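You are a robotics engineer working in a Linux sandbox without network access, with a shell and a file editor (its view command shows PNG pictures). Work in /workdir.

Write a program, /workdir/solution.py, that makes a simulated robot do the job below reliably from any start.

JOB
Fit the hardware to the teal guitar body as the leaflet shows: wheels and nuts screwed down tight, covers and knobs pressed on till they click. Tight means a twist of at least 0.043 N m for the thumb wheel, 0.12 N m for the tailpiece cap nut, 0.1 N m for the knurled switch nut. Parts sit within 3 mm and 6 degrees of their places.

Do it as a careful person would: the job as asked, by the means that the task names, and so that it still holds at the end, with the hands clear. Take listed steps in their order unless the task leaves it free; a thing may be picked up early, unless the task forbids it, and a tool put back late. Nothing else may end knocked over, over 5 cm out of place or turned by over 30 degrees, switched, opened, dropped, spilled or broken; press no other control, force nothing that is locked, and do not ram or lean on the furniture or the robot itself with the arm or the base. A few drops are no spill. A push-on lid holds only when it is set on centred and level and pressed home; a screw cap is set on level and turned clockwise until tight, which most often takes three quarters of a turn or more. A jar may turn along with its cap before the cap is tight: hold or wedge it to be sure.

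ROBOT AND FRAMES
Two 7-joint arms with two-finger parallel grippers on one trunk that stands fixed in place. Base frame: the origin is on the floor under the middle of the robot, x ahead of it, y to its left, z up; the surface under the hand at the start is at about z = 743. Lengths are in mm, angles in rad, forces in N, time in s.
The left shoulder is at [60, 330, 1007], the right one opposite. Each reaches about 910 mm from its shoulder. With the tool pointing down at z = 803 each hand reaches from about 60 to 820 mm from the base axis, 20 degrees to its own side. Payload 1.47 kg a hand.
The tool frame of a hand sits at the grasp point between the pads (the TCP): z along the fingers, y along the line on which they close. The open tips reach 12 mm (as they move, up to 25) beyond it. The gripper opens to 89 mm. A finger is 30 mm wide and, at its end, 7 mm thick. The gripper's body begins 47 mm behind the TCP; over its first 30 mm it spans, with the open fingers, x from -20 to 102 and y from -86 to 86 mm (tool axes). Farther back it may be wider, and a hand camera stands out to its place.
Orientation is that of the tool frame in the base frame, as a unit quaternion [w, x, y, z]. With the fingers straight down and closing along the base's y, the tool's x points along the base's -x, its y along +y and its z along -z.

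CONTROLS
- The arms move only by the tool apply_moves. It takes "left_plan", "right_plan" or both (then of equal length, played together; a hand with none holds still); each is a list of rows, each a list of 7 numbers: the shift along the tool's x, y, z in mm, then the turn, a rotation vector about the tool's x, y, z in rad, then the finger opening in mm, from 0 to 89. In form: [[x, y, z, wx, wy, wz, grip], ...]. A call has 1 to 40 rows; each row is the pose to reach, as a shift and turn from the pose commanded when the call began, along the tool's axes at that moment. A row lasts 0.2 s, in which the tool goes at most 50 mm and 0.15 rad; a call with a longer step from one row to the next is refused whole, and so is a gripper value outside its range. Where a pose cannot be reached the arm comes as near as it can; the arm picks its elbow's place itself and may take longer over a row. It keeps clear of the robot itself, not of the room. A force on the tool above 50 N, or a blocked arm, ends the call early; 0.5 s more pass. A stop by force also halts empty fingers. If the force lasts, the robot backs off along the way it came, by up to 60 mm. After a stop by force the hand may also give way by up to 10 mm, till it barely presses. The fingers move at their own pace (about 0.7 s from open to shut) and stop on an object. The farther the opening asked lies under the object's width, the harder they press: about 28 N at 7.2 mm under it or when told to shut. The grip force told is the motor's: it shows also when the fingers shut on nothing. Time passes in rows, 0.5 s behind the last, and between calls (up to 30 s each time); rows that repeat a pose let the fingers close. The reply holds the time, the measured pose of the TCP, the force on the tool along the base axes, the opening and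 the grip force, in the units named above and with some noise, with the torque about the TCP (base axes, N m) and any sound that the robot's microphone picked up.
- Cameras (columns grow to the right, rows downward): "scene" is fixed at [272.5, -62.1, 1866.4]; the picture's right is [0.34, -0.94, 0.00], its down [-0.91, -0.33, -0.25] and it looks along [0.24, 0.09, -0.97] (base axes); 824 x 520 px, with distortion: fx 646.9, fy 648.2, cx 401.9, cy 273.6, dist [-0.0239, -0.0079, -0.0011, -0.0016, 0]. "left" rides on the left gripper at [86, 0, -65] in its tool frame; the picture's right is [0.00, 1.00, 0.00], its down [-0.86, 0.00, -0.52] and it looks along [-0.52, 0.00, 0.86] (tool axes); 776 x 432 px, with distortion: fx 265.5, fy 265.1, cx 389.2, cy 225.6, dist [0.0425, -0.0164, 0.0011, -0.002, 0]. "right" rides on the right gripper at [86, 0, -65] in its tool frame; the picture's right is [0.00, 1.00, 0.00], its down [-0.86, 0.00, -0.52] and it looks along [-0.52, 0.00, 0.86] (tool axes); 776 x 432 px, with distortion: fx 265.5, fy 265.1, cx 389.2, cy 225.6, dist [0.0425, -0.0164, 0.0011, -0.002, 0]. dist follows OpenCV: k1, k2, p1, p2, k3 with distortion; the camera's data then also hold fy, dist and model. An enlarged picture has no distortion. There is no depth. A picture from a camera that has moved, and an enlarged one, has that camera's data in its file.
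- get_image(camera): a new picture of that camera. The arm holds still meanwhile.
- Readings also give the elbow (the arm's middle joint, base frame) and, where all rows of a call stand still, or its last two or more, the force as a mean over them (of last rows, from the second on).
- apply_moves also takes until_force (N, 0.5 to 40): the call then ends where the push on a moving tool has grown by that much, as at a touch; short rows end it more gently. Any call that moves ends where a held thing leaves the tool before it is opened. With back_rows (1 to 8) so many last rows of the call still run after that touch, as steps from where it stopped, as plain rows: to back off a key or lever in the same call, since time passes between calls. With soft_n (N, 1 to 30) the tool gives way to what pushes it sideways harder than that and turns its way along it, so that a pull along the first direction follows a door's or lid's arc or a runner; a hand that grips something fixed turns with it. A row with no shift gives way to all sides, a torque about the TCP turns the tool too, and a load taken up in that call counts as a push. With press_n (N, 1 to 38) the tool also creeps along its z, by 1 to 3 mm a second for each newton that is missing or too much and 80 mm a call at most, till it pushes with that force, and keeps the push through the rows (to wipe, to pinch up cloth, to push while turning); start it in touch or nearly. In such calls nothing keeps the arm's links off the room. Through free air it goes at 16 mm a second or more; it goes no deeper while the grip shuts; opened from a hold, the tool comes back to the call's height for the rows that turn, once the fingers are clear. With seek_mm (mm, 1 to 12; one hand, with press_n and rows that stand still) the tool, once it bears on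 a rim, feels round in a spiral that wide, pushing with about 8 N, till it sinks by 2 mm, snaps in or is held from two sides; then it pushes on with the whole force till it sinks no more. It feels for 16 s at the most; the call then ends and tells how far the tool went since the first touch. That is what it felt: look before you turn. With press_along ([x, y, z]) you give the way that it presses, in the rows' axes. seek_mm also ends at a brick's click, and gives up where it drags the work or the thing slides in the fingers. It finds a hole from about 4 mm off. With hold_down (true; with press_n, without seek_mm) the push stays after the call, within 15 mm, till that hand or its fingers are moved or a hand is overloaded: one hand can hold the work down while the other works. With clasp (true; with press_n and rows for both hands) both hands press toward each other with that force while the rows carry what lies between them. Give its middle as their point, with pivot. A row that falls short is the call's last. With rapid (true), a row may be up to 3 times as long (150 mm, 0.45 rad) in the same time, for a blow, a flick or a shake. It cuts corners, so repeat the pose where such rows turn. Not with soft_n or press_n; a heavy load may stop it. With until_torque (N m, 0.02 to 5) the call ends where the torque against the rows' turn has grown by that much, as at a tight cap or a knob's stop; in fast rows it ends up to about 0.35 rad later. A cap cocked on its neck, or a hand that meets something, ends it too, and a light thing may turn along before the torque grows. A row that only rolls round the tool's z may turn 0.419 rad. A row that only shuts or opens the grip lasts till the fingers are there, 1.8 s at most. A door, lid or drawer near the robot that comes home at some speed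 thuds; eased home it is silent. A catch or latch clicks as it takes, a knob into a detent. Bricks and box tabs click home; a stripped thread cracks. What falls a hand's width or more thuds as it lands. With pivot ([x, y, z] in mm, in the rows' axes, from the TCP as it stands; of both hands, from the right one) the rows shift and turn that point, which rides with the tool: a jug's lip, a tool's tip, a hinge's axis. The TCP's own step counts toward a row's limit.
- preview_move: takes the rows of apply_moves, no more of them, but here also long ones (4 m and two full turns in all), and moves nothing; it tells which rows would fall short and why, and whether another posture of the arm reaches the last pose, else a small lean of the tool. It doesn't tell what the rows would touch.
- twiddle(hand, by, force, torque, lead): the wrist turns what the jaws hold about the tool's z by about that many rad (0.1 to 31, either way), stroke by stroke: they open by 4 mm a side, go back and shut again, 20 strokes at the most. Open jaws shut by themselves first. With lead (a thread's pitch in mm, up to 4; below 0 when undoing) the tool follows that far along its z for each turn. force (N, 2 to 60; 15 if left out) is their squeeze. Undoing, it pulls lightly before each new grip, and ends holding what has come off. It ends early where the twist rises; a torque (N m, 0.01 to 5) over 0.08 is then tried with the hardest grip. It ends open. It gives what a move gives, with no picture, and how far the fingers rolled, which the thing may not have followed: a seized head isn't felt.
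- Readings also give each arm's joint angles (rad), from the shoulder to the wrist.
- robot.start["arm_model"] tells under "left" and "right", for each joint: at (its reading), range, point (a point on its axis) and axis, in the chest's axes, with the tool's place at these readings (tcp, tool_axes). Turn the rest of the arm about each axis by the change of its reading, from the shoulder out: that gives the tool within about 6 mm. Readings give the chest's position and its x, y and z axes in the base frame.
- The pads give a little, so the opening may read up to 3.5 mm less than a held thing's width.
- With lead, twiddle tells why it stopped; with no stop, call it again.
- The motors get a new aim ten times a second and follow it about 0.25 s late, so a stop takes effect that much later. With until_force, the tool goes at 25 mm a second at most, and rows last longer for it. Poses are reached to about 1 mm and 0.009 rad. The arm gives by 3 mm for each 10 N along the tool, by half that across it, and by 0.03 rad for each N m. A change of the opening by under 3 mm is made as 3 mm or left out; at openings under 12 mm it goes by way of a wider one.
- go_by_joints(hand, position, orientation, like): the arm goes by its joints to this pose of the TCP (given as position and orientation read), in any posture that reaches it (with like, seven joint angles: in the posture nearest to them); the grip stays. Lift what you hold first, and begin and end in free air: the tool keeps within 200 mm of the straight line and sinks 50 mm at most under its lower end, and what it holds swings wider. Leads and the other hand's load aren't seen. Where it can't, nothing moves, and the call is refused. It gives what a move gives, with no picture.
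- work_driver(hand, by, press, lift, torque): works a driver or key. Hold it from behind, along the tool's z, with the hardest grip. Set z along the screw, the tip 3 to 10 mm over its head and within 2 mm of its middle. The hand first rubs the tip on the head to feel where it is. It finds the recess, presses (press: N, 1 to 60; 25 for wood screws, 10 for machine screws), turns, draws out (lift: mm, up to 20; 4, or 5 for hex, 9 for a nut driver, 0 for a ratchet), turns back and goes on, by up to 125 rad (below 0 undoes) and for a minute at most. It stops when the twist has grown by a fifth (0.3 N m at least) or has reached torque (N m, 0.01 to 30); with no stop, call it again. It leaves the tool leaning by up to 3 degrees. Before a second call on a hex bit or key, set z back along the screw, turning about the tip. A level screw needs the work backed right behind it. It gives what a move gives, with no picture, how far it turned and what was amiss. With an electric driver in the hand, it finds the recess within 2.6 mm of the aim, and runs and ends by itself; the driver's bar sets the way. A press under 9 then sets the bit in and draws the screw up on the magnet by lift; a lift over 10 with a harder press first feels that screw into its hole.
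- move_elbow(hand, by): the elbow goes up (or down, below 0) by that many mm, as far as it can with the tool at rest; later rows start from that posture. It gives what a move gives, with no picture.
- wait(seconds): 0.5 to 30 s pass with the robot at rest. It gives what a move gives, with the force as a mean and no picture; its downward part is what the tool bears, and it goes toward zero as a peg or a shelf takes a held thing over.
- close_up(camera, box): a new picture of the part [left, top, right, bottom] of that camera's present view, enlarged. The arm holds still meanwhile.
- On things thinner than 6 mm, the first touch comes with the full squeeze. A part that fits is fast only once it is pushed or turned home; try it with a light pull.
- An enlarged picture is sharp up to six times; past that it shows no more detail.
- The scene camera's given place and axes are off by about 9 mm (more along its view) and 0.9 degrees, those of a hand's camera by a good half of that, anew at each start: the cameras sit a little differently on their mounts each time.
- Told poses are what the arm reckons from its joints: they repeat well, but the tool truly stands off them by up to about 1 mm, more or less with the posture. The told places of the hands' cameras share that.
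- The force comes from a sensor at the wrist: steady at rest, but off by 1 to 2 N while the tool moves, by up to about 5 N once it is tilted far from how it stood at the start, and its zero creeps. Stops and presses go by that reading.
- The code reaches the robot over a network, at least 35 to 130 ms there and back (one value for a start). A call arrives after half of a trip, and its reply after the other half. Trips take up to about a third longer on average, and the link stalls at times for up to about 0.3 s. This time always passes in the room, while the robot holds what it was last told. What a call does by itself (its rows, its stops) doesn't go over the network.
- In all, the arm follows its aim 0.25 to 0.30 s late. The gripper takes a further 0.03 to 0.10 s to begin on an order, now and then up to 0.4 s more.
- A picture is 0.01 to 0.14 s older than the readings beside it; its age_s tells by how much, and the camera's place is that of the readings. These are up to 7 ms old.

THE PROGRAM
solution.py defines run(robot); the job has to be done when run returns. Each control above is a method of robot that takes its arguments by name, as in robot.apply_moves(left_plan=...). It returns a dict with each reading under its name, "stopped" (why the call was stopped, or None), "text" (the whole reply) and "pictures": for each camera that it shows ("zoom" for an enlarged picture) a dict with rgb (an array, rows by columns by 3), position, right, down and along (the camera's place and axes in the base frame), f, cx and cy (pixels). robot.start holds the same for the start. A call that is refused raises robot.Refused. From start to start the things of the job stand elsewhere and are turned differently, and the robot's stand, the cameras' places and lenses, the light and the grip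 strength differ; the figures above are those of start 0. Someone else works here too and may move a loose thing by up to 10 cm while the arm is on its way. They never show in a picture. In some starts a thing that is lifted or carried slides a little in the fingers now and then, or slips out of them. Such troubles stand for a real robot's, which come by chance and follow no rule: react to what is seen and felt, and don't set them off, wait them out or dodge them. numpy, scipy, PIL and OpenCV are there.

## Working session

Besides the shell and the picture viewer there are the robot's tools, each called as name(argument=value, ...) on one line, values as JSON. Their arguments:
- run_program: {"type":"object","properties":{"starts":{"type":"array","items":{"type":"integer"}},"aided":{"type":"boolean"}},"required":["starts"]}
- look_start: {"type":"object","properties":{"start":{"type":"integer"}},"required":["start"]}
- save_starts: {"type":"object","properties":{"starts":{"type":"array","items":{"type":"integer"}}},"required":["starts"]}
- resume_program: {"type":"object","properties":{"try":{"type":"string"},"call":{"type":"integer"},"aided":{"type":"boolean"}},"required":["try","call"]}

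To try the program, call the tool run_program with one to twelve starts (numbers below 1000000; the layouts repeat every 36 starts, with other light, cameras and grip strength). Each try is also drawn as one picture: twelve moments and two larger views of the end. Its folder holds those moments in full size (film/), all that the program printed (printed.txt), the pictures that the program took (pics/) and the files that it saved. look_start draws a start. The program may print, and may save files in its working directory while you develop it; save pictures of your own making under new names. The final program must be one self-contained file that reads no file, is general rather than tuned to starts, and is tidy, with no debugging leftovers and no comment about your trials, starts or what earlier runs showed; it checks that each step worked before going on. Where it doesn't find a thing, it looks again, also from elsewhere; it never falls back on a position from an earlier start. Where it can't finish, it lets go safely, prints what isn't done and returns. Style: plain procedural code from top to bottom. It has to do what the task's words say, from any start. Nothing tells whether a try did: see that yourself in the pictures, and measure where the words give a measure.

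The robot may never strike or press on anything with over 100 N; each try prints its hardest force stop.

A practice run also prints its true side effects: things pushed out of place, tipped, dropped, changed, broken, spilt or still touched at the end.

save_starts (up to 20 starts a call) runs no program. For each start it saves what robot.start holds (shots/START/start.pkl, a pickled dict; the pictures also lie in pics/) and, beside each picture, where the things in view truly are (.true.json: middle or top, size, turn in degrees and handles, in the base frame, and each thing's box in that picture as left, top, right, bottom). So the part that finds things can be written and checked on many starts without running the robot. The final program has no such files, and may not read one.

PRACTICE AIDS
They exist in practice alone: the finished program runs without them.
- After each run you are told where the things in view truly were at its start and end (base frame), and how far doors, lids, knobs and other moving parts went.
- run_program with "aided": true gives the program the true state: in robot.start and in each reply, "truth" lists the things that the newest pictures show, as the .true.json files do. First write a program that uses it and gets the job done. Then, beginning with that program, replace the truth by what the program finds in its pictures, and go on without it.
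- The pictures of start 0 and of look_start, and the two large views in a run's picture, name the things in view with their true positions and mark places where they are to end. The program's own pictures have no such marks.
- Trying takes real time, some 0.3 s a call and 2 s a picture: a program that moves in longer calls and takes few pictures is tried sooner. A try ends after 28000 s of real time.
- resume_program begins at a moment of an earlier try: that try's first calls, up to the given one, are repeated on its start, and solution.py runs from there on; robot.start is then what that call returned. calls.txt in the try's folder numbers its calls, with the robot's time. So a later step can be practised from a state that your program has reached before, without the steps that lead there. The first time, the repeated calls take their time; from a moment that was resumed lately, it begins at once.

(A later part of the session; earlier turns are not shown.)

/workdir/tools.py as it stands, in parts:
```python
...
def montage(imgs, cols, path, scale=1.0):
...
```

```bash
cd /workdir && cat p3.py p4.py p9.py log.py dv.py lay.py
```

```text
# ---------------------------------------------------------------- the robot

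S = Bag()  # all that is known so far; run() fills it
HANDS = ("left", "right")
SHOULDER = {"left": np.array([60.0, 330, 1007]), "right": np.array([60.0, -330, 1007])}
JOINT_SIGNS = {"left": np.array([-1, 1, -1, 1, -1, 1, -1]), "right": np.ones(7)}
FINGERS_DOWN = frame(turn=(0, np.pi, 0))
MOUNT_SLACK = np.array([5, 5, 5, 0.01, 0.01, 0.01])


class Setback(Exception):
    """A step did not work; its text says why."""


def call(control, **arguments):
    reply = getattr(S.robot, control)(**arguments)
    if "left_position" in reply:
        S.readings = reply
        S.tool = {hand: tool_in(reply, hand) for hand in HANDS}
    return reply


def tool_in(reply, hand):
    w, x, y, z = reply[hand + "_orientation"]
    return frame(reply[hand + "_position"], Rotation.from_quat([x, y, z, w]).as_rotvec())


def width(hand):
    return S.readings[hand + "_grip_width"]


def pointing_down(place, heading, pitch=0.0, roll=0.0):
    """A tool pose. The camera looks along heading; a positive pitch swings the fingers toward the camera's side."""
    return level(place, heading) @ FINGERS_DOWN @ frame(turn=(0, pitch, 0)) @ frame(turn=(roll, 0, 0))


def bearing(hand, T):
    return np.arctan2(*(T[:2, 3] - SHOULDER[hand][:2])[::-1])


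def wrist_angle(hand, T):
    """The last joint's angle at T with the elbow up. It cannot pass half a turn."""
    return wrap(bearing(hand, T) - yaw_of(T) - np.pi)


def within_reach(hand, T, spare=15):
    to_wrist = T[:3, 3] - 247 * T[:3, 2] - SHOULDER[hand]
    axial = to_wrist @ T[:3, 2]
    return 100 < np.hypot(axial, norm(to_wrist - axial * T[:3, 2]) - 76) < 649 - spare


def between(A, B, step, spin=None):
    """Poses from A to B in rows of at most step mm, turning about the vertical by spin."""
    spin = wrap(yaw_of(B) - yaw_of(A)) if spin is None else spin
    rest = turn_of(inv(A) @ frame(turn=-spin * UP) @ B)
    n = int(max(1, np.ceil(norm(B[:3, 3] - A[:3, 3]) / step), np.ceil((abs(spin) + norm(rest)) / 0.135)))
    poses = []
    for share in np.arange(1, n + 1) / n:
        poses.append(frame(turn=share * spin * UP) @ A @ frame(turn=share * rest))
        poses[-1][:3, 3] = A[:3, 3] + share * (B[:3, 3] - A[:3, 3])
    return poses


def play(hand, poses, **options):
    """Take the tool through the poses. Returns the last reply; it ends at the first stop."""
    for first in range(0, len(poses), 20):
        steps = [inv(S.tool[hand]) @ T for T in poses[first:first + 20]]
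        rows = [[*map(float, T[:3, 3]), *map(float, turn_of(T)), float(S.opening[hand])] for T in steps]
        reply = call("apply_moves", **{hand + "_plan": rows}, **options)
        if reply["stopped"]:
            break
    return reply


def move(hand, goal, step=40, rest=0, **options):
    return play(hand, between(S.tool[hand], goal, step) + [goal] * rest, **options)


def settle_on(hand, goal, within=0.6, tries=3):
    """Bring the tool to rest at the goal, a short way off."""
    for _ in range(tries):
        move(hand, goal, step=12, rest=2)
        miss = inv(goal) @ S.tool[hand]
        if norm(miss[:3, 3]) < within and norm(turn_of(miss)) < 0.012:
            return
    if norm(miss[:3, 3]) > 3 or norm(turn_of(miss)) > 0.04:
        raise Setback(f"the {hand} hand does not get where it should")


def set_opening(hand, opening):
    if opening != S.opening[hand]:
        S.opening[hand] = opening
        play(hand, [S.tool[hand]])


def lower(hand, goal, force=3.0, step=4):
    """Go straight to the goal, but stop at a touch. Tells whether there was one."""
    return move(hand, goal, step=step, until_force=force)["stopped"] is not None


def look(hand, points=None):
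    """A picture from the hand's camera: all of its view, or a close-up that holds the points."""
    if points is None:
        picture = call("get_image", camera=hand)["pictures"][hand]
    else:
        lens = S.lens[hand]
        lens.camera = S.tool[hand] @ S.told_mount[hand] @ S.mount[hand]
        pixels = project(lens, points)
        low, high = pixels.min(0).clip(0, lens.size), pixels.max(0).clip(0, lens.size)
        half = lens.size / 2 * np.clip(((high - low + 6) / lens.size).max(), 1 / 6, 1)
        middle = np.clip((low + high) / 2, half, lens.size - half)
        picture = call("close_up", camera=hand, box=[int(k) for k in (*(middle - half), *(middle + half))])["pictures"]["zoom"]
    view = view_of(picture, S.mount[hand])
    view.tool = S.tool[hand] = view.told @ inv(S.told_mount[hand])
    view.blockers = finger_solids(view.tool, width(hand))
    return view


def corners_of(kind, T, margin):
    """Points that a close-up of the part should hold."""
    part = PARTS[kind]
    outline = footprint(kind, margin)
    return apply(T, np.concatenate([np.c_[outline, np.full(len(outline), z)] for z in (0, part.height)]))


def is_round(kind):
    return PARTS[kind].length == PARTS[kind].width


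def footprint(kind, margin=0.0):
    part = PARTS[kind]
    if is_round(kind):
        return circle(part.width / 2 + margin, 16)
    return oblong(part.length + 2 * margin, part.width + 2 * margin)


# ---------------------------------------------------------------- what stands in the way

MAP_ORIGIN, MAP_SIZE = np.array([100, -650]), np.array([1000, 1450])  # one cell per mm


def table_z():
    return S.body[2, 3] - BODY_HEIGHT


def cells(points):
    return np.clip(np.rint(points[..., :2] - MAP_ORIGIN), 0, MAP_SIZE - 1).astype(np.int32)


def raise_map(heights, T, outline, top):
    ring = cells(apply(T, np.c_[outline, np.zeros(len(outline))]))
    low, high = ring.min(0), ring.max(0) + 1
    patch = heights[low[0]:high[0], low[1]:high[1]]
    inside = cv2.fillPoly(np.zeros(patch.shape, np.uint8), [np.ascontiguousarray((ring - low)[:, ::-1])], 1)
    patch[inside > 0] = np.maximum(patch[inside > 0], top)


def ground_map():
    """Heights of what a part can lie on: table, mat, peg board and body."""
    heights = np.full(MAP_SIZE, table_z(), np.float32)
    for T, thing in ((S.mat, MAT), (S.board, BOARD)):
        if T is not None:
            raise_map(heights, T, oblong(thing.length, thing.width), table_z() + thing.height)
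    raise_map(heights, S.body, OUTLINE, S.body[2, 3])
    return heights


def obstacle_map(without=None):
    """Heights of everything that is known, but for one part."""
    heights = ground_map()
    for at, fitting in FITTINGS.items():
        if fitting.solids:
            raise_map(heights, S.body, circle(7.2) + at, S.body[2, 3] + fitting.edges[:, 2].max() + 1)
    for at in PEGS if S.board is not None else []:
        raise_map(heights, S.board, circle(3) + at, table_z() + BOARD.height + 5)
    for part in S.loose + S.fitted:
        if part is not without:
            T = pose_of(part)
            raise_map(heights, T, footprint(part.kind), corners_of(part.kind, T, 0)[:, 2].max())
    if S.leaflet is not None:
        depth = LEAFLET.height * np.sin(LEAFLET.lean)
        for x in np.arange(0, depth, 5):
            strip = oblong(depth + 60 - x, LEAFLET.width + 16) + ((depth + 60 + x) / 2 - 8, 0)
            raise_map(heights, S.leaflet, strip, table_z() + (x + 5) / np.tan(LEAFLET.lean))
    if S.wall is not None:
        raise_map(heights, np.eye(4), np.r_[S.wall - (0, 8), S.wall[::-1] + (0, 400)], 2000)
    return heights


def pose_of(part):
    return part.pose if part.on_body is None else S.body @ part.on_body


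def widened(heights, margin):
    return cv2.dilate(heights, cv2.getStructuringElement(cv2.MORPH_ELLIPSE, (2 * margin + 1,) * 2))


def gripper_points(opening):
    """Points spread over the undersides of the gripper's boxes, and up the wrist."""
    points = []
    for x0, x1, y0, y1, z0, z1 in gripper_boxes(opening):
        step = 3.5 if z1 > 0 else 9
        xs, ys = (np.linspace(a, b, 2 + int((b - a) / step)) for a, b in ((x0, x1), (y0, y1)))
        points += [(x, y, z1) for x in xs for y in ys] + [(x, y, z0) for x in (x0, x1) for y in (y0, y1)]
    return np.array(points)


def headroom(heights, T, points):
    """How far the points, carried by T, could sink before they meet something."""
    points = apply(T, points)
    at = cells(points)
    return float((points[:, 2] - heights[at[:, 0], at[:, 1]]).min())


def travel(hand, goal, opening=None, margin=10):
    """Rise clear of everything, cross to above the goal, and come down on it."""
    start = S.tool[hand]
    opening = S.opening[hand] if opening is None else opening
    points = np.r_[gripper_points(width(hand)), gripper_points(opening) if S.held[hand] is None else
                   corners_of(S.held[hand].kind, S.in_hand[hand], 0)]
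    angle = S.readings[hand + "_joint angles"][6] * JOINT_SIGNS[hand][6]
    now = wrist_angle(hand, start)
    now += 2 * np.pi * np.round((angle - now) / (2 * np.pi))
    spin = now - wrist_angle(hand, goal) + wrap(bearing(hand, goal) - bearing(hand, start))
    routes = []
    heights = obstacle_map() if S.body is not None else np.full(MAP_SIZE, 800, np.float32)
    heights = widened(heights, margin)
    inward = unit(np.array([400, SHOULDER[hand][1] / 2]) - (start[:2, 3] + goal[:2, 3]) / 2)
    for detour in (0, 80, 160):
        if detour:
            middle = (*((start[:2, 3] + goal[:2, 3]) / 2 + detour * inward), start[2, 3])
            A, B = (shifted(T, middle - T[:3, 3]) for T in (start, goal))
            path = between(start, A, 45) + between(A, B, 45, spin) + between(B, goal, 45)
        else:
            path = between(start, goal, 45, spin)
        fine = [start] + [T for A, B in zip([start] + path, path) for T in between(A, B, 12)]
        z = max(T[2, 3] + 10 - headroom(heights, T, points) for T in fine)
        routes.append((max(z, start[2, 3], goal[2, 3]) + detour / 4, z, path))
        if z < table_z() + 150 if S.body is not None else True:
            break
    _, z, path = min(routes, key=lambda route: route[0])
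    if z > 1150:
        raise Setback(f"the {hand} hand has no free way")
    path = [shifted(T, max(0, z - T[2, 3]) * UP) for T in [start] + path]
    rise = between(start, path[0], 25) if path[0][2, 3] > start[2, 3] + 1 else []
    descent = between(path[-1], goal, 20) if path[-1][2, 3] > goal[2, 3] + 1 else []
    if opening != S.opening[hand] and rise:
        play(hand, rise)
        rise = []
    S.opening[hand] = opening
    reply = play(hand, rise + path[1:] + descent + [goal])
    if reply["stopped"]:
        raise Setback(f"the {hand} hand was stopped on its way: {reply['stopped']}")
    if norm(S.tool[hand][:3, 3] - goal[:3, 3]) > 6 or norm(turn_of(inv(goal) @ S.tool[hand])) > 0.06:
        raise Setback(f"the {hand} hand does not get where it should")


def park(hand):
    """Put the hand out of the other's way, above its own side of the table."""
    side = np.sign(SHOULDER[hand][1])
    goal = pointing_down((330, side * 350, 990), side * np.pi / 2)
    if norm(S.tool[hand][:3, 3] - goal[:3, 3]) > 20:
        travel(hand, goal if hand == "right" else pointing_down(goal[:3, 3], np.pi / 2))


def use(hand):
    park("left" if hand == "right" else "right")


# ---------------------------------------------------------------- finding the body and the surroundings

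BODY_PLAN = joined(*[FITTINGS[at] for at in CAVITIES], NECK_POCKET, mark(OUTLINE, 0, spacing=8))
TABLE_BOX = (150, 900, -520, 620)


def body_shape():
    """The body with all that is fitted to it so far."""
    return joined(NECK_POCKET, *FITTINGS.values(), *[carried(PARTS[p.kind].shape, p.on_body) for p in S.fitted])


def body_in(view):
    """The body's pose in a wide picture, or None."""
    z = 786 if S.body is None else S.body[2, 3]
    shape = body_shape()
    for _, T in candidates(flattened(view, z, TABLE_BOX, 2.5), BODY_PLAN, 0, np.arange(-np.pi, np.pi, 0.03), 2, 0.3):
        T = fit([view], shape, T, (10, 10, 10, 0.01, 0.01, 0.05), (6, 5, 4, 3, 2, 1.5))
        share, count = agreement(view, shape, T)
        if share > 0.55 and count > 150:
            return T
    return None


def looking_down(place, heading):
    """The tool pose that puts the camera at place, looking nearly straight down."""
    T = pointing_down((0, 0, 0), heading, pitch=0.35)
    return shifted(T, place - apply(T, (86, 0, -65)))


def find_body():
    """Look for the body from above the front of the table, with either hand."""
    for hand, y, x in (("right", -60, 380), ("left", 120, 380), ("right", -200, 420), ("left", 220, 440)):
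        use(hand)
        travel(hand, pointing_down((x, y, 1050), 0, pitch=-0.2), opening=89)
        view = look(hand)
        T = body_in(view)
        if T is not None:
            S.body = T
            return hand, view
    raise Setback("the guitar body is not to be seen")


def calibrate(hand):
    """Find how the camera truly sits on the hand: turn the wrist above the body, then touch its top once."""
    use(hand)
    spot = shifted(S.body @ frame((0, 70, 0)), 115 * UP)
    shape, views = body_shape(), []
    ahead = bearing(hand, spot) - np.pi
    order = -1 if S.readings[hand + "_joint angles"][6] * JOINT_SIGNS[hand][6] > 0 else 1
    for turn in (2.1, 0, -2.1)[::order]:
        travel(hand, pointing_down(spot[:3, 3], ahead + turn), opening=89)
        play(hand, [S.tool[hand]] * 2)
        views.append(look(hand, apply(S.tool[hand], [(30, -165, 115), (30, 165, 115)])))
    for view in views:
        nearby = np.array([shifted(S.body, (x, y, 0)) for x in np.arange(-24, 25, 1.5) for y in np.arange(-24, 25, 1.5)])
        T = fit([view], shape, best_of(view, shape, nearby, 4), (10, 10, 10, 0.02, 0.02, 0.03), (4, 3, 2, 1.5, 1))
        if agreement(view, shape, T)[0] < 0.6:
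            raise Setback("the body's edges are not where they were")
        view.from_body = inv(T) @ view.camera

    def misfit(x):
        body, mount = S.body @ frame(x[:3], x[3:6]), frame(x[6:9], x[9:])
        gaps = [inv(body @ view.from_body) @ view.told @ mount for view in views]
        return np.concatenate([np.r_[G[:3, 3], 150 * turn_of(G)] for G in gaps] + [x[6:] / MOUNT_SLACK * 0.1])

    x = least_squares(misfit, np.zeros(12), x_scale=[1, 1, 1, 0.01, 0.01, 0.01] * 2).x
    for view in views:
        view.camera = view.told @ frame(x[6:9], x[9:])
    body = fit(views, shape, S.body @ frame(x[:3], x[3:6]), (10, 10, 10, 0.02, 0.02, 0.03), (1.5, 1, 0.8),
               mount_slack=MOUNT_SLACK)
    if min(agreement(view, shape, body)[0] for view in views) < 0.6:
        raise Setback("the pictures of the body do not agree")
    above = pointing_down(apply(body, (0, 70, 25 + 18)), yaw_of(S.tool[hand]))
    S.opening[hand] = 19
    move(hand, above, step=20, rest=2)
    if not lower(hand, shifted(above, -36 * UP), force=2, step=1):
        raise Setback("the fingers did not feel the body's top")
    play(hand, [S.tool[hand]] * 2)
    touch = apply(S.tool[hand], (0, 0, tip_reach(width(hand))))
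    move(hand, above, step=10)
    rise = apply(inv(body), touch)[2]
    S.mount[hand] = inv(views[0].told) @ shifted(views[0].camera, rise * UP)
    S.body = shifted(body, rise * UP)


def find_leaflet(view):
    """The leaflet leans back behind the body; find its foot and the lower part of its sides."""
    up = np.array([np.sin(LEAFLET.lean), 0, np.cos(LEAFLET.lean)])
    a, b = np.array([0, -LEAFLET.width / 2, 2]), np.array([0, LEAFLET.width / 2, 2])
    shape = Bag(edges=np.array([e for p, q in ((a, b), (a, a + 130 * up), (b, b + 130 * up))
                                for e in samples(p, q, UP, UP, True, 7)]), solids=[])
    poses = np.array([level((S.body[0, 3] + x, S.body[1, 3] + y, table_z()), yaw) for x in np.arange(150, 391, 5)
                      for y in np.arange(-150, 151, 5) for yaw in np.arange(-0.3, 0.31, 0.02)])
    T = fit([view], shape, best_of(view, shape, poses, 2), (20, 20, 2, 0.003, 0.01, 0.05), (8, 6, 4, 3))
    return T if agreement(view, shape, T)[0] > 0.5 else None


def begin(robot):
    start = robot.start
    S.robot, S.readings = robot, start
    S.tool = {hand: tool_in(start, hand) for hand in HANDS}
    S.opening = {hand: 89 for hand in HANDS}
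    S.held = {hand: None for hand in HANDS}
    S.in_hand = {}
    S.lens = {hand: view_of(start["pictures"][hand]) for hand in HANDS}
    S.told_mount = {hand: inv(S.tool[hand]) @ S.lens[hand].told for hand in HANDS}
    S.mount = {hand: np.eye(4) for hand in HANDS}
    S.body = S.mat = S.board = S.leaflet = S.wall = None
    S.loose, S.fitted = [], []


import pickle as _pk, time as _tm
LOG=[]
_call=call
def call(control,**a):
    r=_call(control,**a)
    for k,p in (r.get('pictures') or {}).items():
        p=dict(p); p['rgb']=cv2.imencode('.png',p['rgb'])[1]; p['hand']=a.get('camera'); p['tag']=_where(); p['mount']=S.mount[a['camera']].copy() if a.get('camera') in S.mount else None
        p['r']={k:v for k,v in S.readings.items() if k not in('pictures','text','arm_model','truth')}; p['truth']=r.get('truth'); p['body']=S.body; p['told_mount']=S.told_mount.get(a.get('camera')); LOG.append(p)
    return r
def _where():
    import inspect
    return '<'.join(f.function for f in inspect.stack(0)[3:6] if f.function not in('run','_run'))
def dump(): _pk.dump(LOG,open('log.pkl','wb'))
def fmt(T): return f"{np.round(T[:3,3],1).tolist()} {np.round(turn_of(T),4).tolist()}"
import pickle, time, sys
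from tools import montage
def lite(rgb): return (255*(rgb[:,:,::-1]/255.)**.7).astype(np.uint8).copy()
def draw(v,m,T,img=None,col=(0,255,0)):
    img=lite(v.rgb) if img is None else img
    for u in project(v,apply(T,seen_edges(v,m,T)[:,:3])): cv2.circle(img,(int(u[0]*8),int(u[1]*8)),7,col,-1,cv2.LINE_AA,3)
    return img
def tool_of(r,h):
    w,x,y,z=r[h+'_orientation']; return frame(r[h+'_position'],Rotation.from_quat([x,y,z,w]).as_rotvec())
from tools import *
def layout(s):
    out={}
    for f in glob.glob(f'shots/{s}/pics/*.true.json'):
        d=json.load(open(f)); d=d if isinstance(d,list) else d.get('things',d)
        for t in d: out[(t['name'],tuple(t['centre']))]=t
    return list(out.values())
if __name__=='__main__':
  SH={'L':np.array([60,330]),'R':np.array([60,-330])}
  for s in range(20):
    T=layout(s); msg=[]
    for t in T:
        c=np.array(t['centre']); h=min(SH,key=lambda h:np.linalg.norm(c[:2]-SH[h])); d=c[:2]-SH[h]; r=np.linalg.norm(d)
        a=(t['yaw']+90-np.degrees(np.arctan2(d[1],d[0]))+90)%180-90
        if r>690 or r<240 or t['tilt'] or c[1]>420 or (t['foot_top_z'][0]>741 and 'switch' not in t['name']): msg.append(f"{t['name'].split()[-1]}{c.astype(int).tolist()} r{r:.0f}"+(f" a{a:.0f}" if t['size'][1]>50 else '')+(f" tilt{t['tilt']}" if t['tilt'] else ''))
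    print(s,len(T),'; '.join(msg))
```

```bash
cd /workdir && cat e9.py e8.py && cat tools.py && ls runs && ls runs/017_start0 runs/017_start0/*/ | head -50
```

```text
def st(tag,h='left'):
    r=S.readings; print(tag,r['time'],r[h+'_position'],r[h+'_elbow'],r[h+'_joint angles'],r['stopped'])
def run(robot):
    S.robot=robot; S.readings=robot.start; S.mount={}; S.told_mount={}; S.body=None
    st('blocked'); h='left'; S.opening={h:89}
    r=call('wait',seconds=.5); st('w')
    r=call('get_image',camera='scene')
    r=robot.preview_move(left_plan=[[0,0,-50,0,0,1.5,89]]); print({k:v for k,v in r.items() if k!='pictures'})
    r=call('move_elbow',hand=h,by=100); st('up')
    r=call('move_elbow',hand=h,by=100); st('up')
    r=call('get_image',camera='scene')
    dump()
def tipz(g): return 12+np.sqrt(55**2-(35.465-(88.8-g)/2)**2)-42.04
def settle(h): return call('wait',seconds=.5)
B=np.array([491.2,-70,786.])
def tr(h,name):
    r=call('get_image',camera=h)
    print('   T',[(t['centre'],t.get('yaw'),t['tilt'],t['foot_top_z']) for t in r['truth'] if t['name']==name and t['centre'][2]>770])
def b(r,h): print('  ',r[h+'_position'],r[h+'_wrist_force'],r[h+'_grip_width'],r[h+'_finger_force'],'|'.join(l for l in r['text'].split('\n') if not l.startswith(('left','right','chest','time'))))
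def run(robot):
    init(robot)
    goto('left',[350,400,1000],down(-0.8))
    h='right'
    for name,top,deep in (('soapbar pickup',762,7),('soapbar cover',754,7)):
        t=min(truth(name),key=lambda t:t['centre'][1]); P=np.array(t['centre'],float); print(t)
        R=down(wrap(np.radians(t['yaw']+90)+np.pi))
        goto(h,P+[0,0,100],R,grip=50)
        goto(h,[P[0],P[1],top-deep+tipz(33)],R,step=15); settle(h); zoom(h,P,2,'at')
        r=rel(h,[0,0,0],1,grip=25); b(r,h); zoom(h,P,2,'shut')
        goto(h,P+[0,0,120],R,step=15,fix=0)
        R=down(-np.pi)
        goto(h,B+[0,0,120],R)
        goto(h,B+[0,0,tipz(33)+22+4-deep],R); settle(h); zoom(h,B,2,'hover')
        r=rel(h,[0,0,25],25,until_force=3); b(r,h); zoom(h,B,2,'touch'); tr(h,name)
        r=rel(h,[0,0,0],5,press_n=10,seek_mm=3); b(r,h); zoom(h,B,2,'seek'); tr(h,name)
        if 'cover' in name:
            r=rel(h,[0,0,0],10,press_n=25); b(r,h); zoom(h,B,2,'press'); tr(h,name)
        r=rel(h,[0,0,0],1,grip=45); rel(h,[0,0,-40],4); zoom(h,B,2,'open'); tr(h,name)
    r=rel(h,[0,0,0],1,grip=15); r=rel(h,[0,0,45],30,until_force=3); b(r,h)
    r=rel(h,[0,0,0],15,press_n=35); b(r,h); tr(h,name); rel(h,[0,0,-40],4); zoom(h,B,2,'open'); tr(h,name)
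    dump()
import numpy as np, cv2, pickle, json, glob, os
def montage(imgs, cols, path, scale=1.0):
    h=max(i.shape[0] for i in imgs); w=max(i.shape[1] for i in imgs)
    rows=(len(imgs)+cols-1)//cols
    M=np.zeros((rows*h,cols*w,3),np.uint8)
    for k,i in enumerate(imgs):
        M[(k//cols)*h:(k//cols)*h+i.shape[0],(k%cols)*w:(k%cols)*w+i.shape[1]]=i
    if scale!=1: M=cv2.resize(M,None,fx=scale,fy=scale,interpolation=cv2.INTER_AREA)
    cv2.imwrite(path,M)
002_start0
003_start0
004_start0
005_start0
006_start0
007_start0
007_start1
007_start13
007_start3
007_start6
007_start9
008_start0
009_start0
010_start0
011_start0
012_start0
013_start0
014_start0
015_start0
015_start13
016_start0
017_start0
runs/017_start0:
calls.txt
film
film.png
log.pkl
pics
printed.txt
solution.py

runs/017_start0/film/:
00_0s.png
01_8s.png
02_22s.png
03_30s.png
04_37s.png
05_47s.png
06_52s.png
07_65s.png
08_70s.png
09_75s.png
10_78s.png
11_78s.png

runs/017_start0/pics/:
067_scene.json
067_scene.png
071_scene.json
071_scene.png
```

View /workdir/start0/pics/000_scene.png

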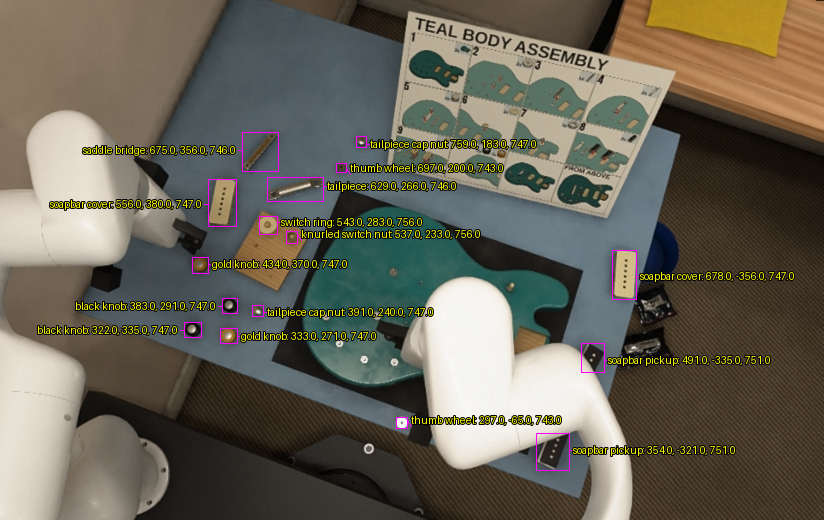

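View /workdir/runs/017_start0/pics/067_scene.png

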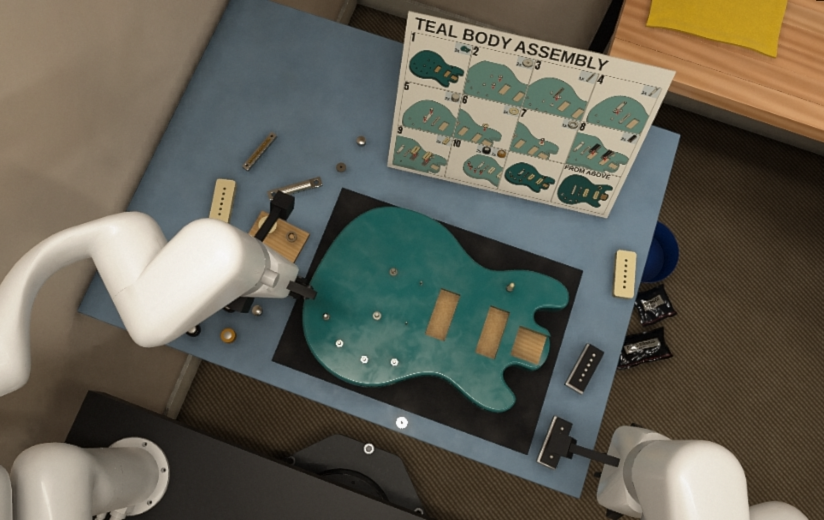

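View /workdir/runs/017_start0/film.png

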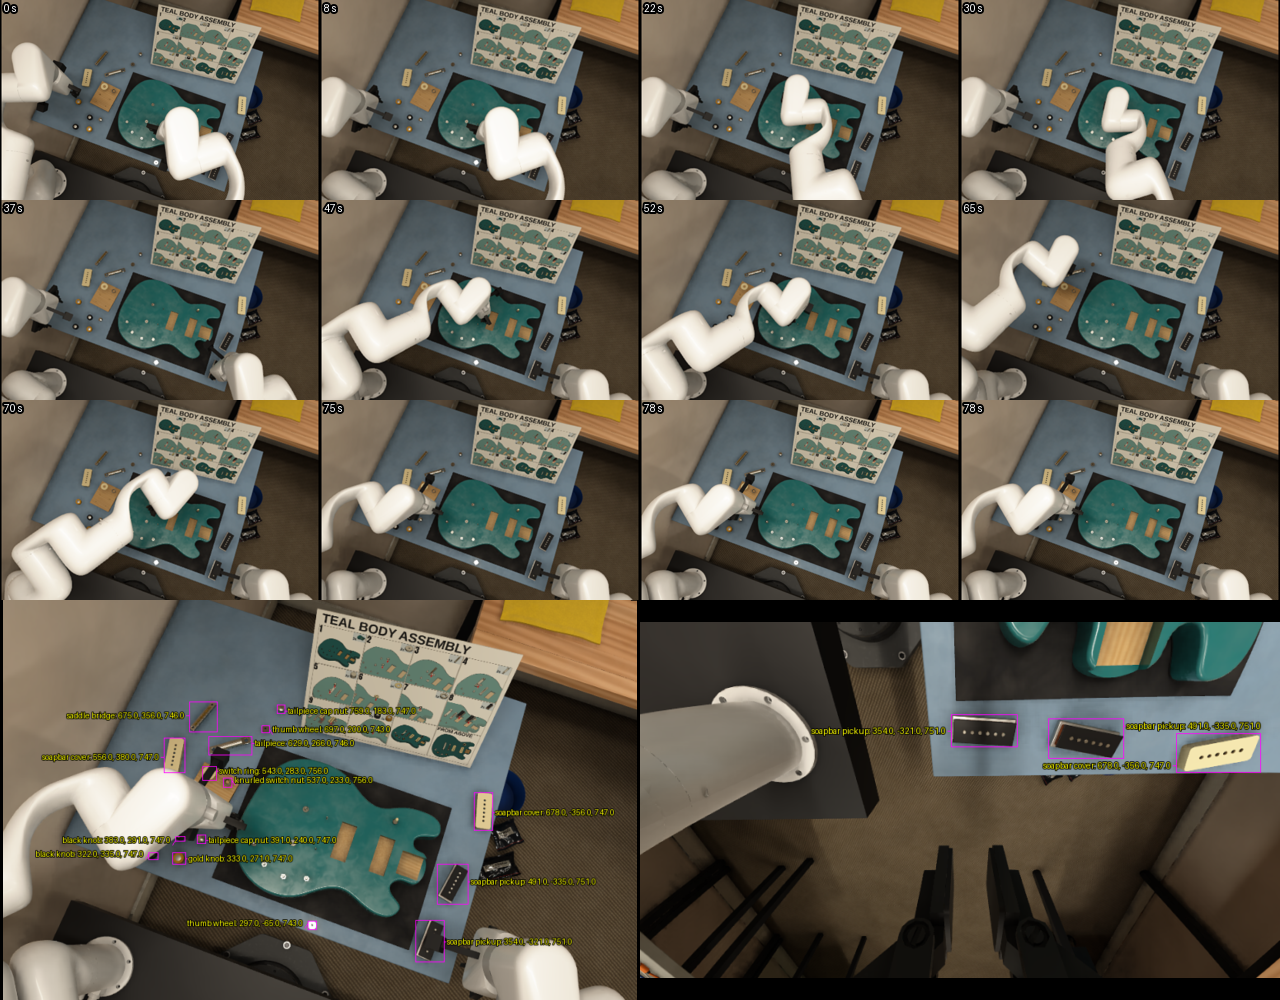

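```bash
cd /workdir && python3 -c "
import pickle
s=pickle.load(open('shots/0/start.pkl','rb'))
import json
print(json.dumps(s['arm_model']['left'])[:2500])
print([k for k in s])
"; cat runs/017_start0/calls.txt | tail -22; cat runs/016_start0/printed.txt | cut -c1-220 | head -40
```

```text
{"at": [-0.9245, -0.58032, 0.72902, 2.23542, 0.3824, 1.37497, 2.78153], "range": [[-3.05433, 3.05433], [-2.02458, 2.05949], [-3.05433, 3.05433], [-0.05236, 3.15905], [-3.05433, 3.05433], [-1.65806, 3.10669], [-3.05433, 3.05433]], "point": [[60.0, 330.0, 0.0], [60.0, 330.0, 0.0], [-36.8, 201.7, 245.0], [10.9, 206.8, 266.5], [348.5, 303.3, 270.7], [348.5, 303.3, 270.7], [419.7, 330.0, 173.7]], "axis": [[0.0, 0.0, -1.0], [-0.7983, 0.6023, 0.0], [0.3303, 0.4377, -0.8363], [-0.2599, 0.8939, 0.3653], [-0.918, -0.3461, 0.1938], [-0.3529, 0.9357, -0.0008], [-0.001, 0.0005, 1.0]], "slides": [false, false, false, false, false, false, false], "tcp": [419.9, 330.0, 23.9], "tool_axes": [[-1.0, -0.0005, -0.001], [-0.0005, 1.0, -0.0005], [0.001, -0.0005, -1.0]]}
['stopped', 'text', 'time', 'left_position', 'left_orientation', 'left_wrist_force', 'left_wrist_torque', 'left_grip_width', 'left_finger_force', 'left_joint angles', 'left_elbow', 'right_position', 'right_orientation', 'right_wrist_force', 'right_wrist_torque', 'right_grip_width', 'right_finger_force', 'right_joint angles', 'right_elbow', 'chest position', 'chest axes', 'pictures', 'arm_model']
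37 65.7 s close_up
38 65.8 s close_up
39 65.9 s close_up
40 65.9 s close_up
41 66.0 s close_up
42 66.1 s close_up
43 66.1 s close_up
44 66.2 s close_up
45 66.3 s close_up
46 66.4 s close_up
47 66.4 s close_up
48 66.5 s close_up
49 68.7 s apply_moves
50 69.7 s apply_moves
51 69.7 s get_image
52 74.4 s apply_moves
53 75.4 s wait
54 75.5 s get_image
55 75.6 s preview_move
56 76.6 s move_elbow
57 77.5 s move_elbow
58 77.5 s get_image
start 0.0 [419.8, 329.9, 1031.1] [10.9, 207.2, 1273.1] [-0.925, -0.581, 0.73, 2.236, 0.382, 1.375, 2.782] None
elbow 1.2 [419.7, 329.9, 1030.9] [-1.0, 253.9, 1288.1] [-0.628, -0.476, 0.515, 2.246, 0.236, 1.323, 2.922] None
int angles: [0.803, -0.264, -0.136, 1.99, -0.037, 1.408, -2.464]
right_elbow: [46.9, -353.8, 1302.9]
chest position: [-0.1, 0.1, 1007.0]
chest axes: [[1.0, 0.0, 0.0], [0.0, 1.0, 0.0], [0.0, 0.0, 1.0]]
gbj 4.8 [400.5, 200.0, 950.1] [15.1, 344.0, 1301.1] [0.337, -0.337, 0.024, 2.431, 0.012, 1.047, 0.354] None
int angles: [0.803, -0.264, -0.136, 1.99, -0.037, 1.408, -2.464]
right_elbow: [46.9, -353.8, 1302.9]
chest position: [-0.1, 0.1, 1007.0]
chest axes: [[1.0, 0.0, 0.0], [0.0, 1.0, 0.0], [0.0, 0.0, 1.0]]
gbj 7.7 [399.7, 200.0, 950.2] [1.0, 310.1, 1298.1] [-0.028, -0.367, 0.363, 2.433, 0.148, 1.052, 2.281] None
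gbj 13.6 [399.5, 200.1, 950.2] [28.8, 380.0, 1299.0] [0.723, -0.36, -0.332, 2.431, -0.131, 1.054, -2.285] None
gbj 16.9 [400.1, 200.0, 949.7] [15.0, 344.9, 1301.0] [0.346, -0.337, 0.016, 2.431, 0.009, 1.045, -0.005] None
roll.4 18.0 [400.2, 199.8, 950.7] [19.0, 355.1, 1301.1] [0.456, -0.339, -0.086, 2.429, -0.031, 1.049, -0.77] None
roll.4 19.1 [399.8, 199.7, 950.7] [23.0, 364.9, 1300.0] [0.567, -0.344, -0.187, 2.429, -0.072, 1.051, -1.534] None
roll.4 20.1 [399.8, 199.6, 950.7] [29.1, 380.2, 1299.1] [0.723, -0.36, -0.33, 2.429, -0.133, 1.056, -2.285] None
elbow 21.0 [399.9, 199.8, 950.6] [29.1, 380.2, 1299.1] [0.721, -0.358, -0.328, 2.429, -0.131, 1.054, -2.281] None
roll.4 22.9 [399.9, 199.5, 950.2] [13.0, 339.9, 1301.0] [0.286, -0.337, 0.072, 2.429, 0.033, 1.049, 0.38] None
roll.4 24.5 [400.2, 200.0, 950.0] [2.8, 309.9, 1298.0] [-0.024, -0.361, 0.36, 2.429, 0.145, 1.054, 2.286] None
elbow 25.4 [400.4, 200.0, 949.6] [2.8, 309.9, 1299.0] [-0.023, -0.36, 0.358, 2.429, 0.143, 1.054, 2.281] None
gbj same 26.3 [400.4, 200.1, 949.7] [2.8, 309.9, 1299.0] [-0.023, -0.36, 0.358, 2.429, 0.143, 1.054, 2.281] None
gbj near 29.2 [250.2, 250.2, 899.4] [-137.9, 411.0, 1214.1] [0.389, -0.981, 0.01, 2.967, 0.007, 1.155, 0.393] None
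line 31.3 [500.0, 251.0, 900.6] [114.8, 320.1, 1299.1] [0.297, 0.01, -0.122, 2.231, 0.009, 0.904, 0.171] None
line 33.7 [560.9, -100.8, 900.4] [243.1, 181.9, 1189.0] [0.661, 0.735, 0.079, 1.182, -0.059, 1.223, 0.74] None
line 36.6 [698.9, 300.7, 900.1] [278.0, 317.1, 1209.1] [0.07, 0.648, -0.035, 1.323, 0.026, 1.173, 0.033] None
line 38.8 [449.1, 419.6, 899.9] [67.0, 337.9, 1303.8] [-0.08, -0.148, -0.141, 2.407, -0.035, 0.878, -0.199] None
line 40.9 [250.6, 250.2, 900.7] [-153.0, 372.0, 1211.0] [0.236, -0.99, 0.162, 2.962, 0.147, 1.168, 0.267] None
```

```bash
cd /workdir && ls shots/3/pics && python3 -c "
from tools import *
ims=[cv2.imread(glob.glob(f'shots/{s}/pics/*scene.png')[0]) for s in range(20)]
montage(ims,4,'tmp/a.png',0.5)
" && python3 lay.py
```

```text
000_left.json
000_left.png
000_left.true.json
000_right.json
000_right.png
000_right.true.json
000_scene.json
000_scene.png
000_scene.true.json
0 16 nut[759, 183, 747] r714
1 16 wheel[485, 179, 751] r451
2 16 cover[737, 158, 747] r699 a89
3 16 cover[766, -402, 747] r710 a31
4 16 
5 16 cover[749, 257, 747] r693 a48; nut[772, 178, 747] r728
6 16 pickup[287, -392, 751] r235 a-2; cover[728, 149, 747] r692 a35; nut[379, 196, 755] r346; knob[273, 281, 747] r219
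7 16 cover[758, 221, 747] r706 a-39; wheel[421, 292, 751] r363
8 16 tailpiece[756, 163, 746] r716 a-54; wheel[468, 224, 752] r422 tilt5
9 16 cover[786, 390, 747] r728 a-54; nut[551, 429, 747] r501; knob[481, 435, 747] r434
10 16 cover[821, 198, 747] r772 a7; wheel[680, 14, 743] r696
11 16 nut[749, 194, 747] r702
12 16 pickup[295, -377, 751] r240 a15; knob[280, 239, 747] r238
13 16 tailpiece[541, 469, 746] r501 a-43; cover[823, 311, 747] r763 a56; nut[539, 242, 749] r487 tilt12; knob[801, 393, 747] r744
14 16 cover[801, 292, 747] r742 a-53
15 16 pickup[396, -278, 752] r340 a70 tilt2; cover[767, 366, 747] r708 a78; nut[770, 226, 747] r718; knob[445, 464, 747] r408
16 16 pickup[257, -342, 751] r197 a-82; nut[293, 332, 747] r233; knob[248, 250, 747] r204; knob[408, 436, 747] r364
17 16 nut[790, 300, 747] r731; wheel[461, 421, 743] r411
18 16 wheel[775, 167, 743] r733
19 16 wheel[729, 14, 743] r740; nut[477, 211, 755] r434; cover[791, -306, 747] r731 a3
```

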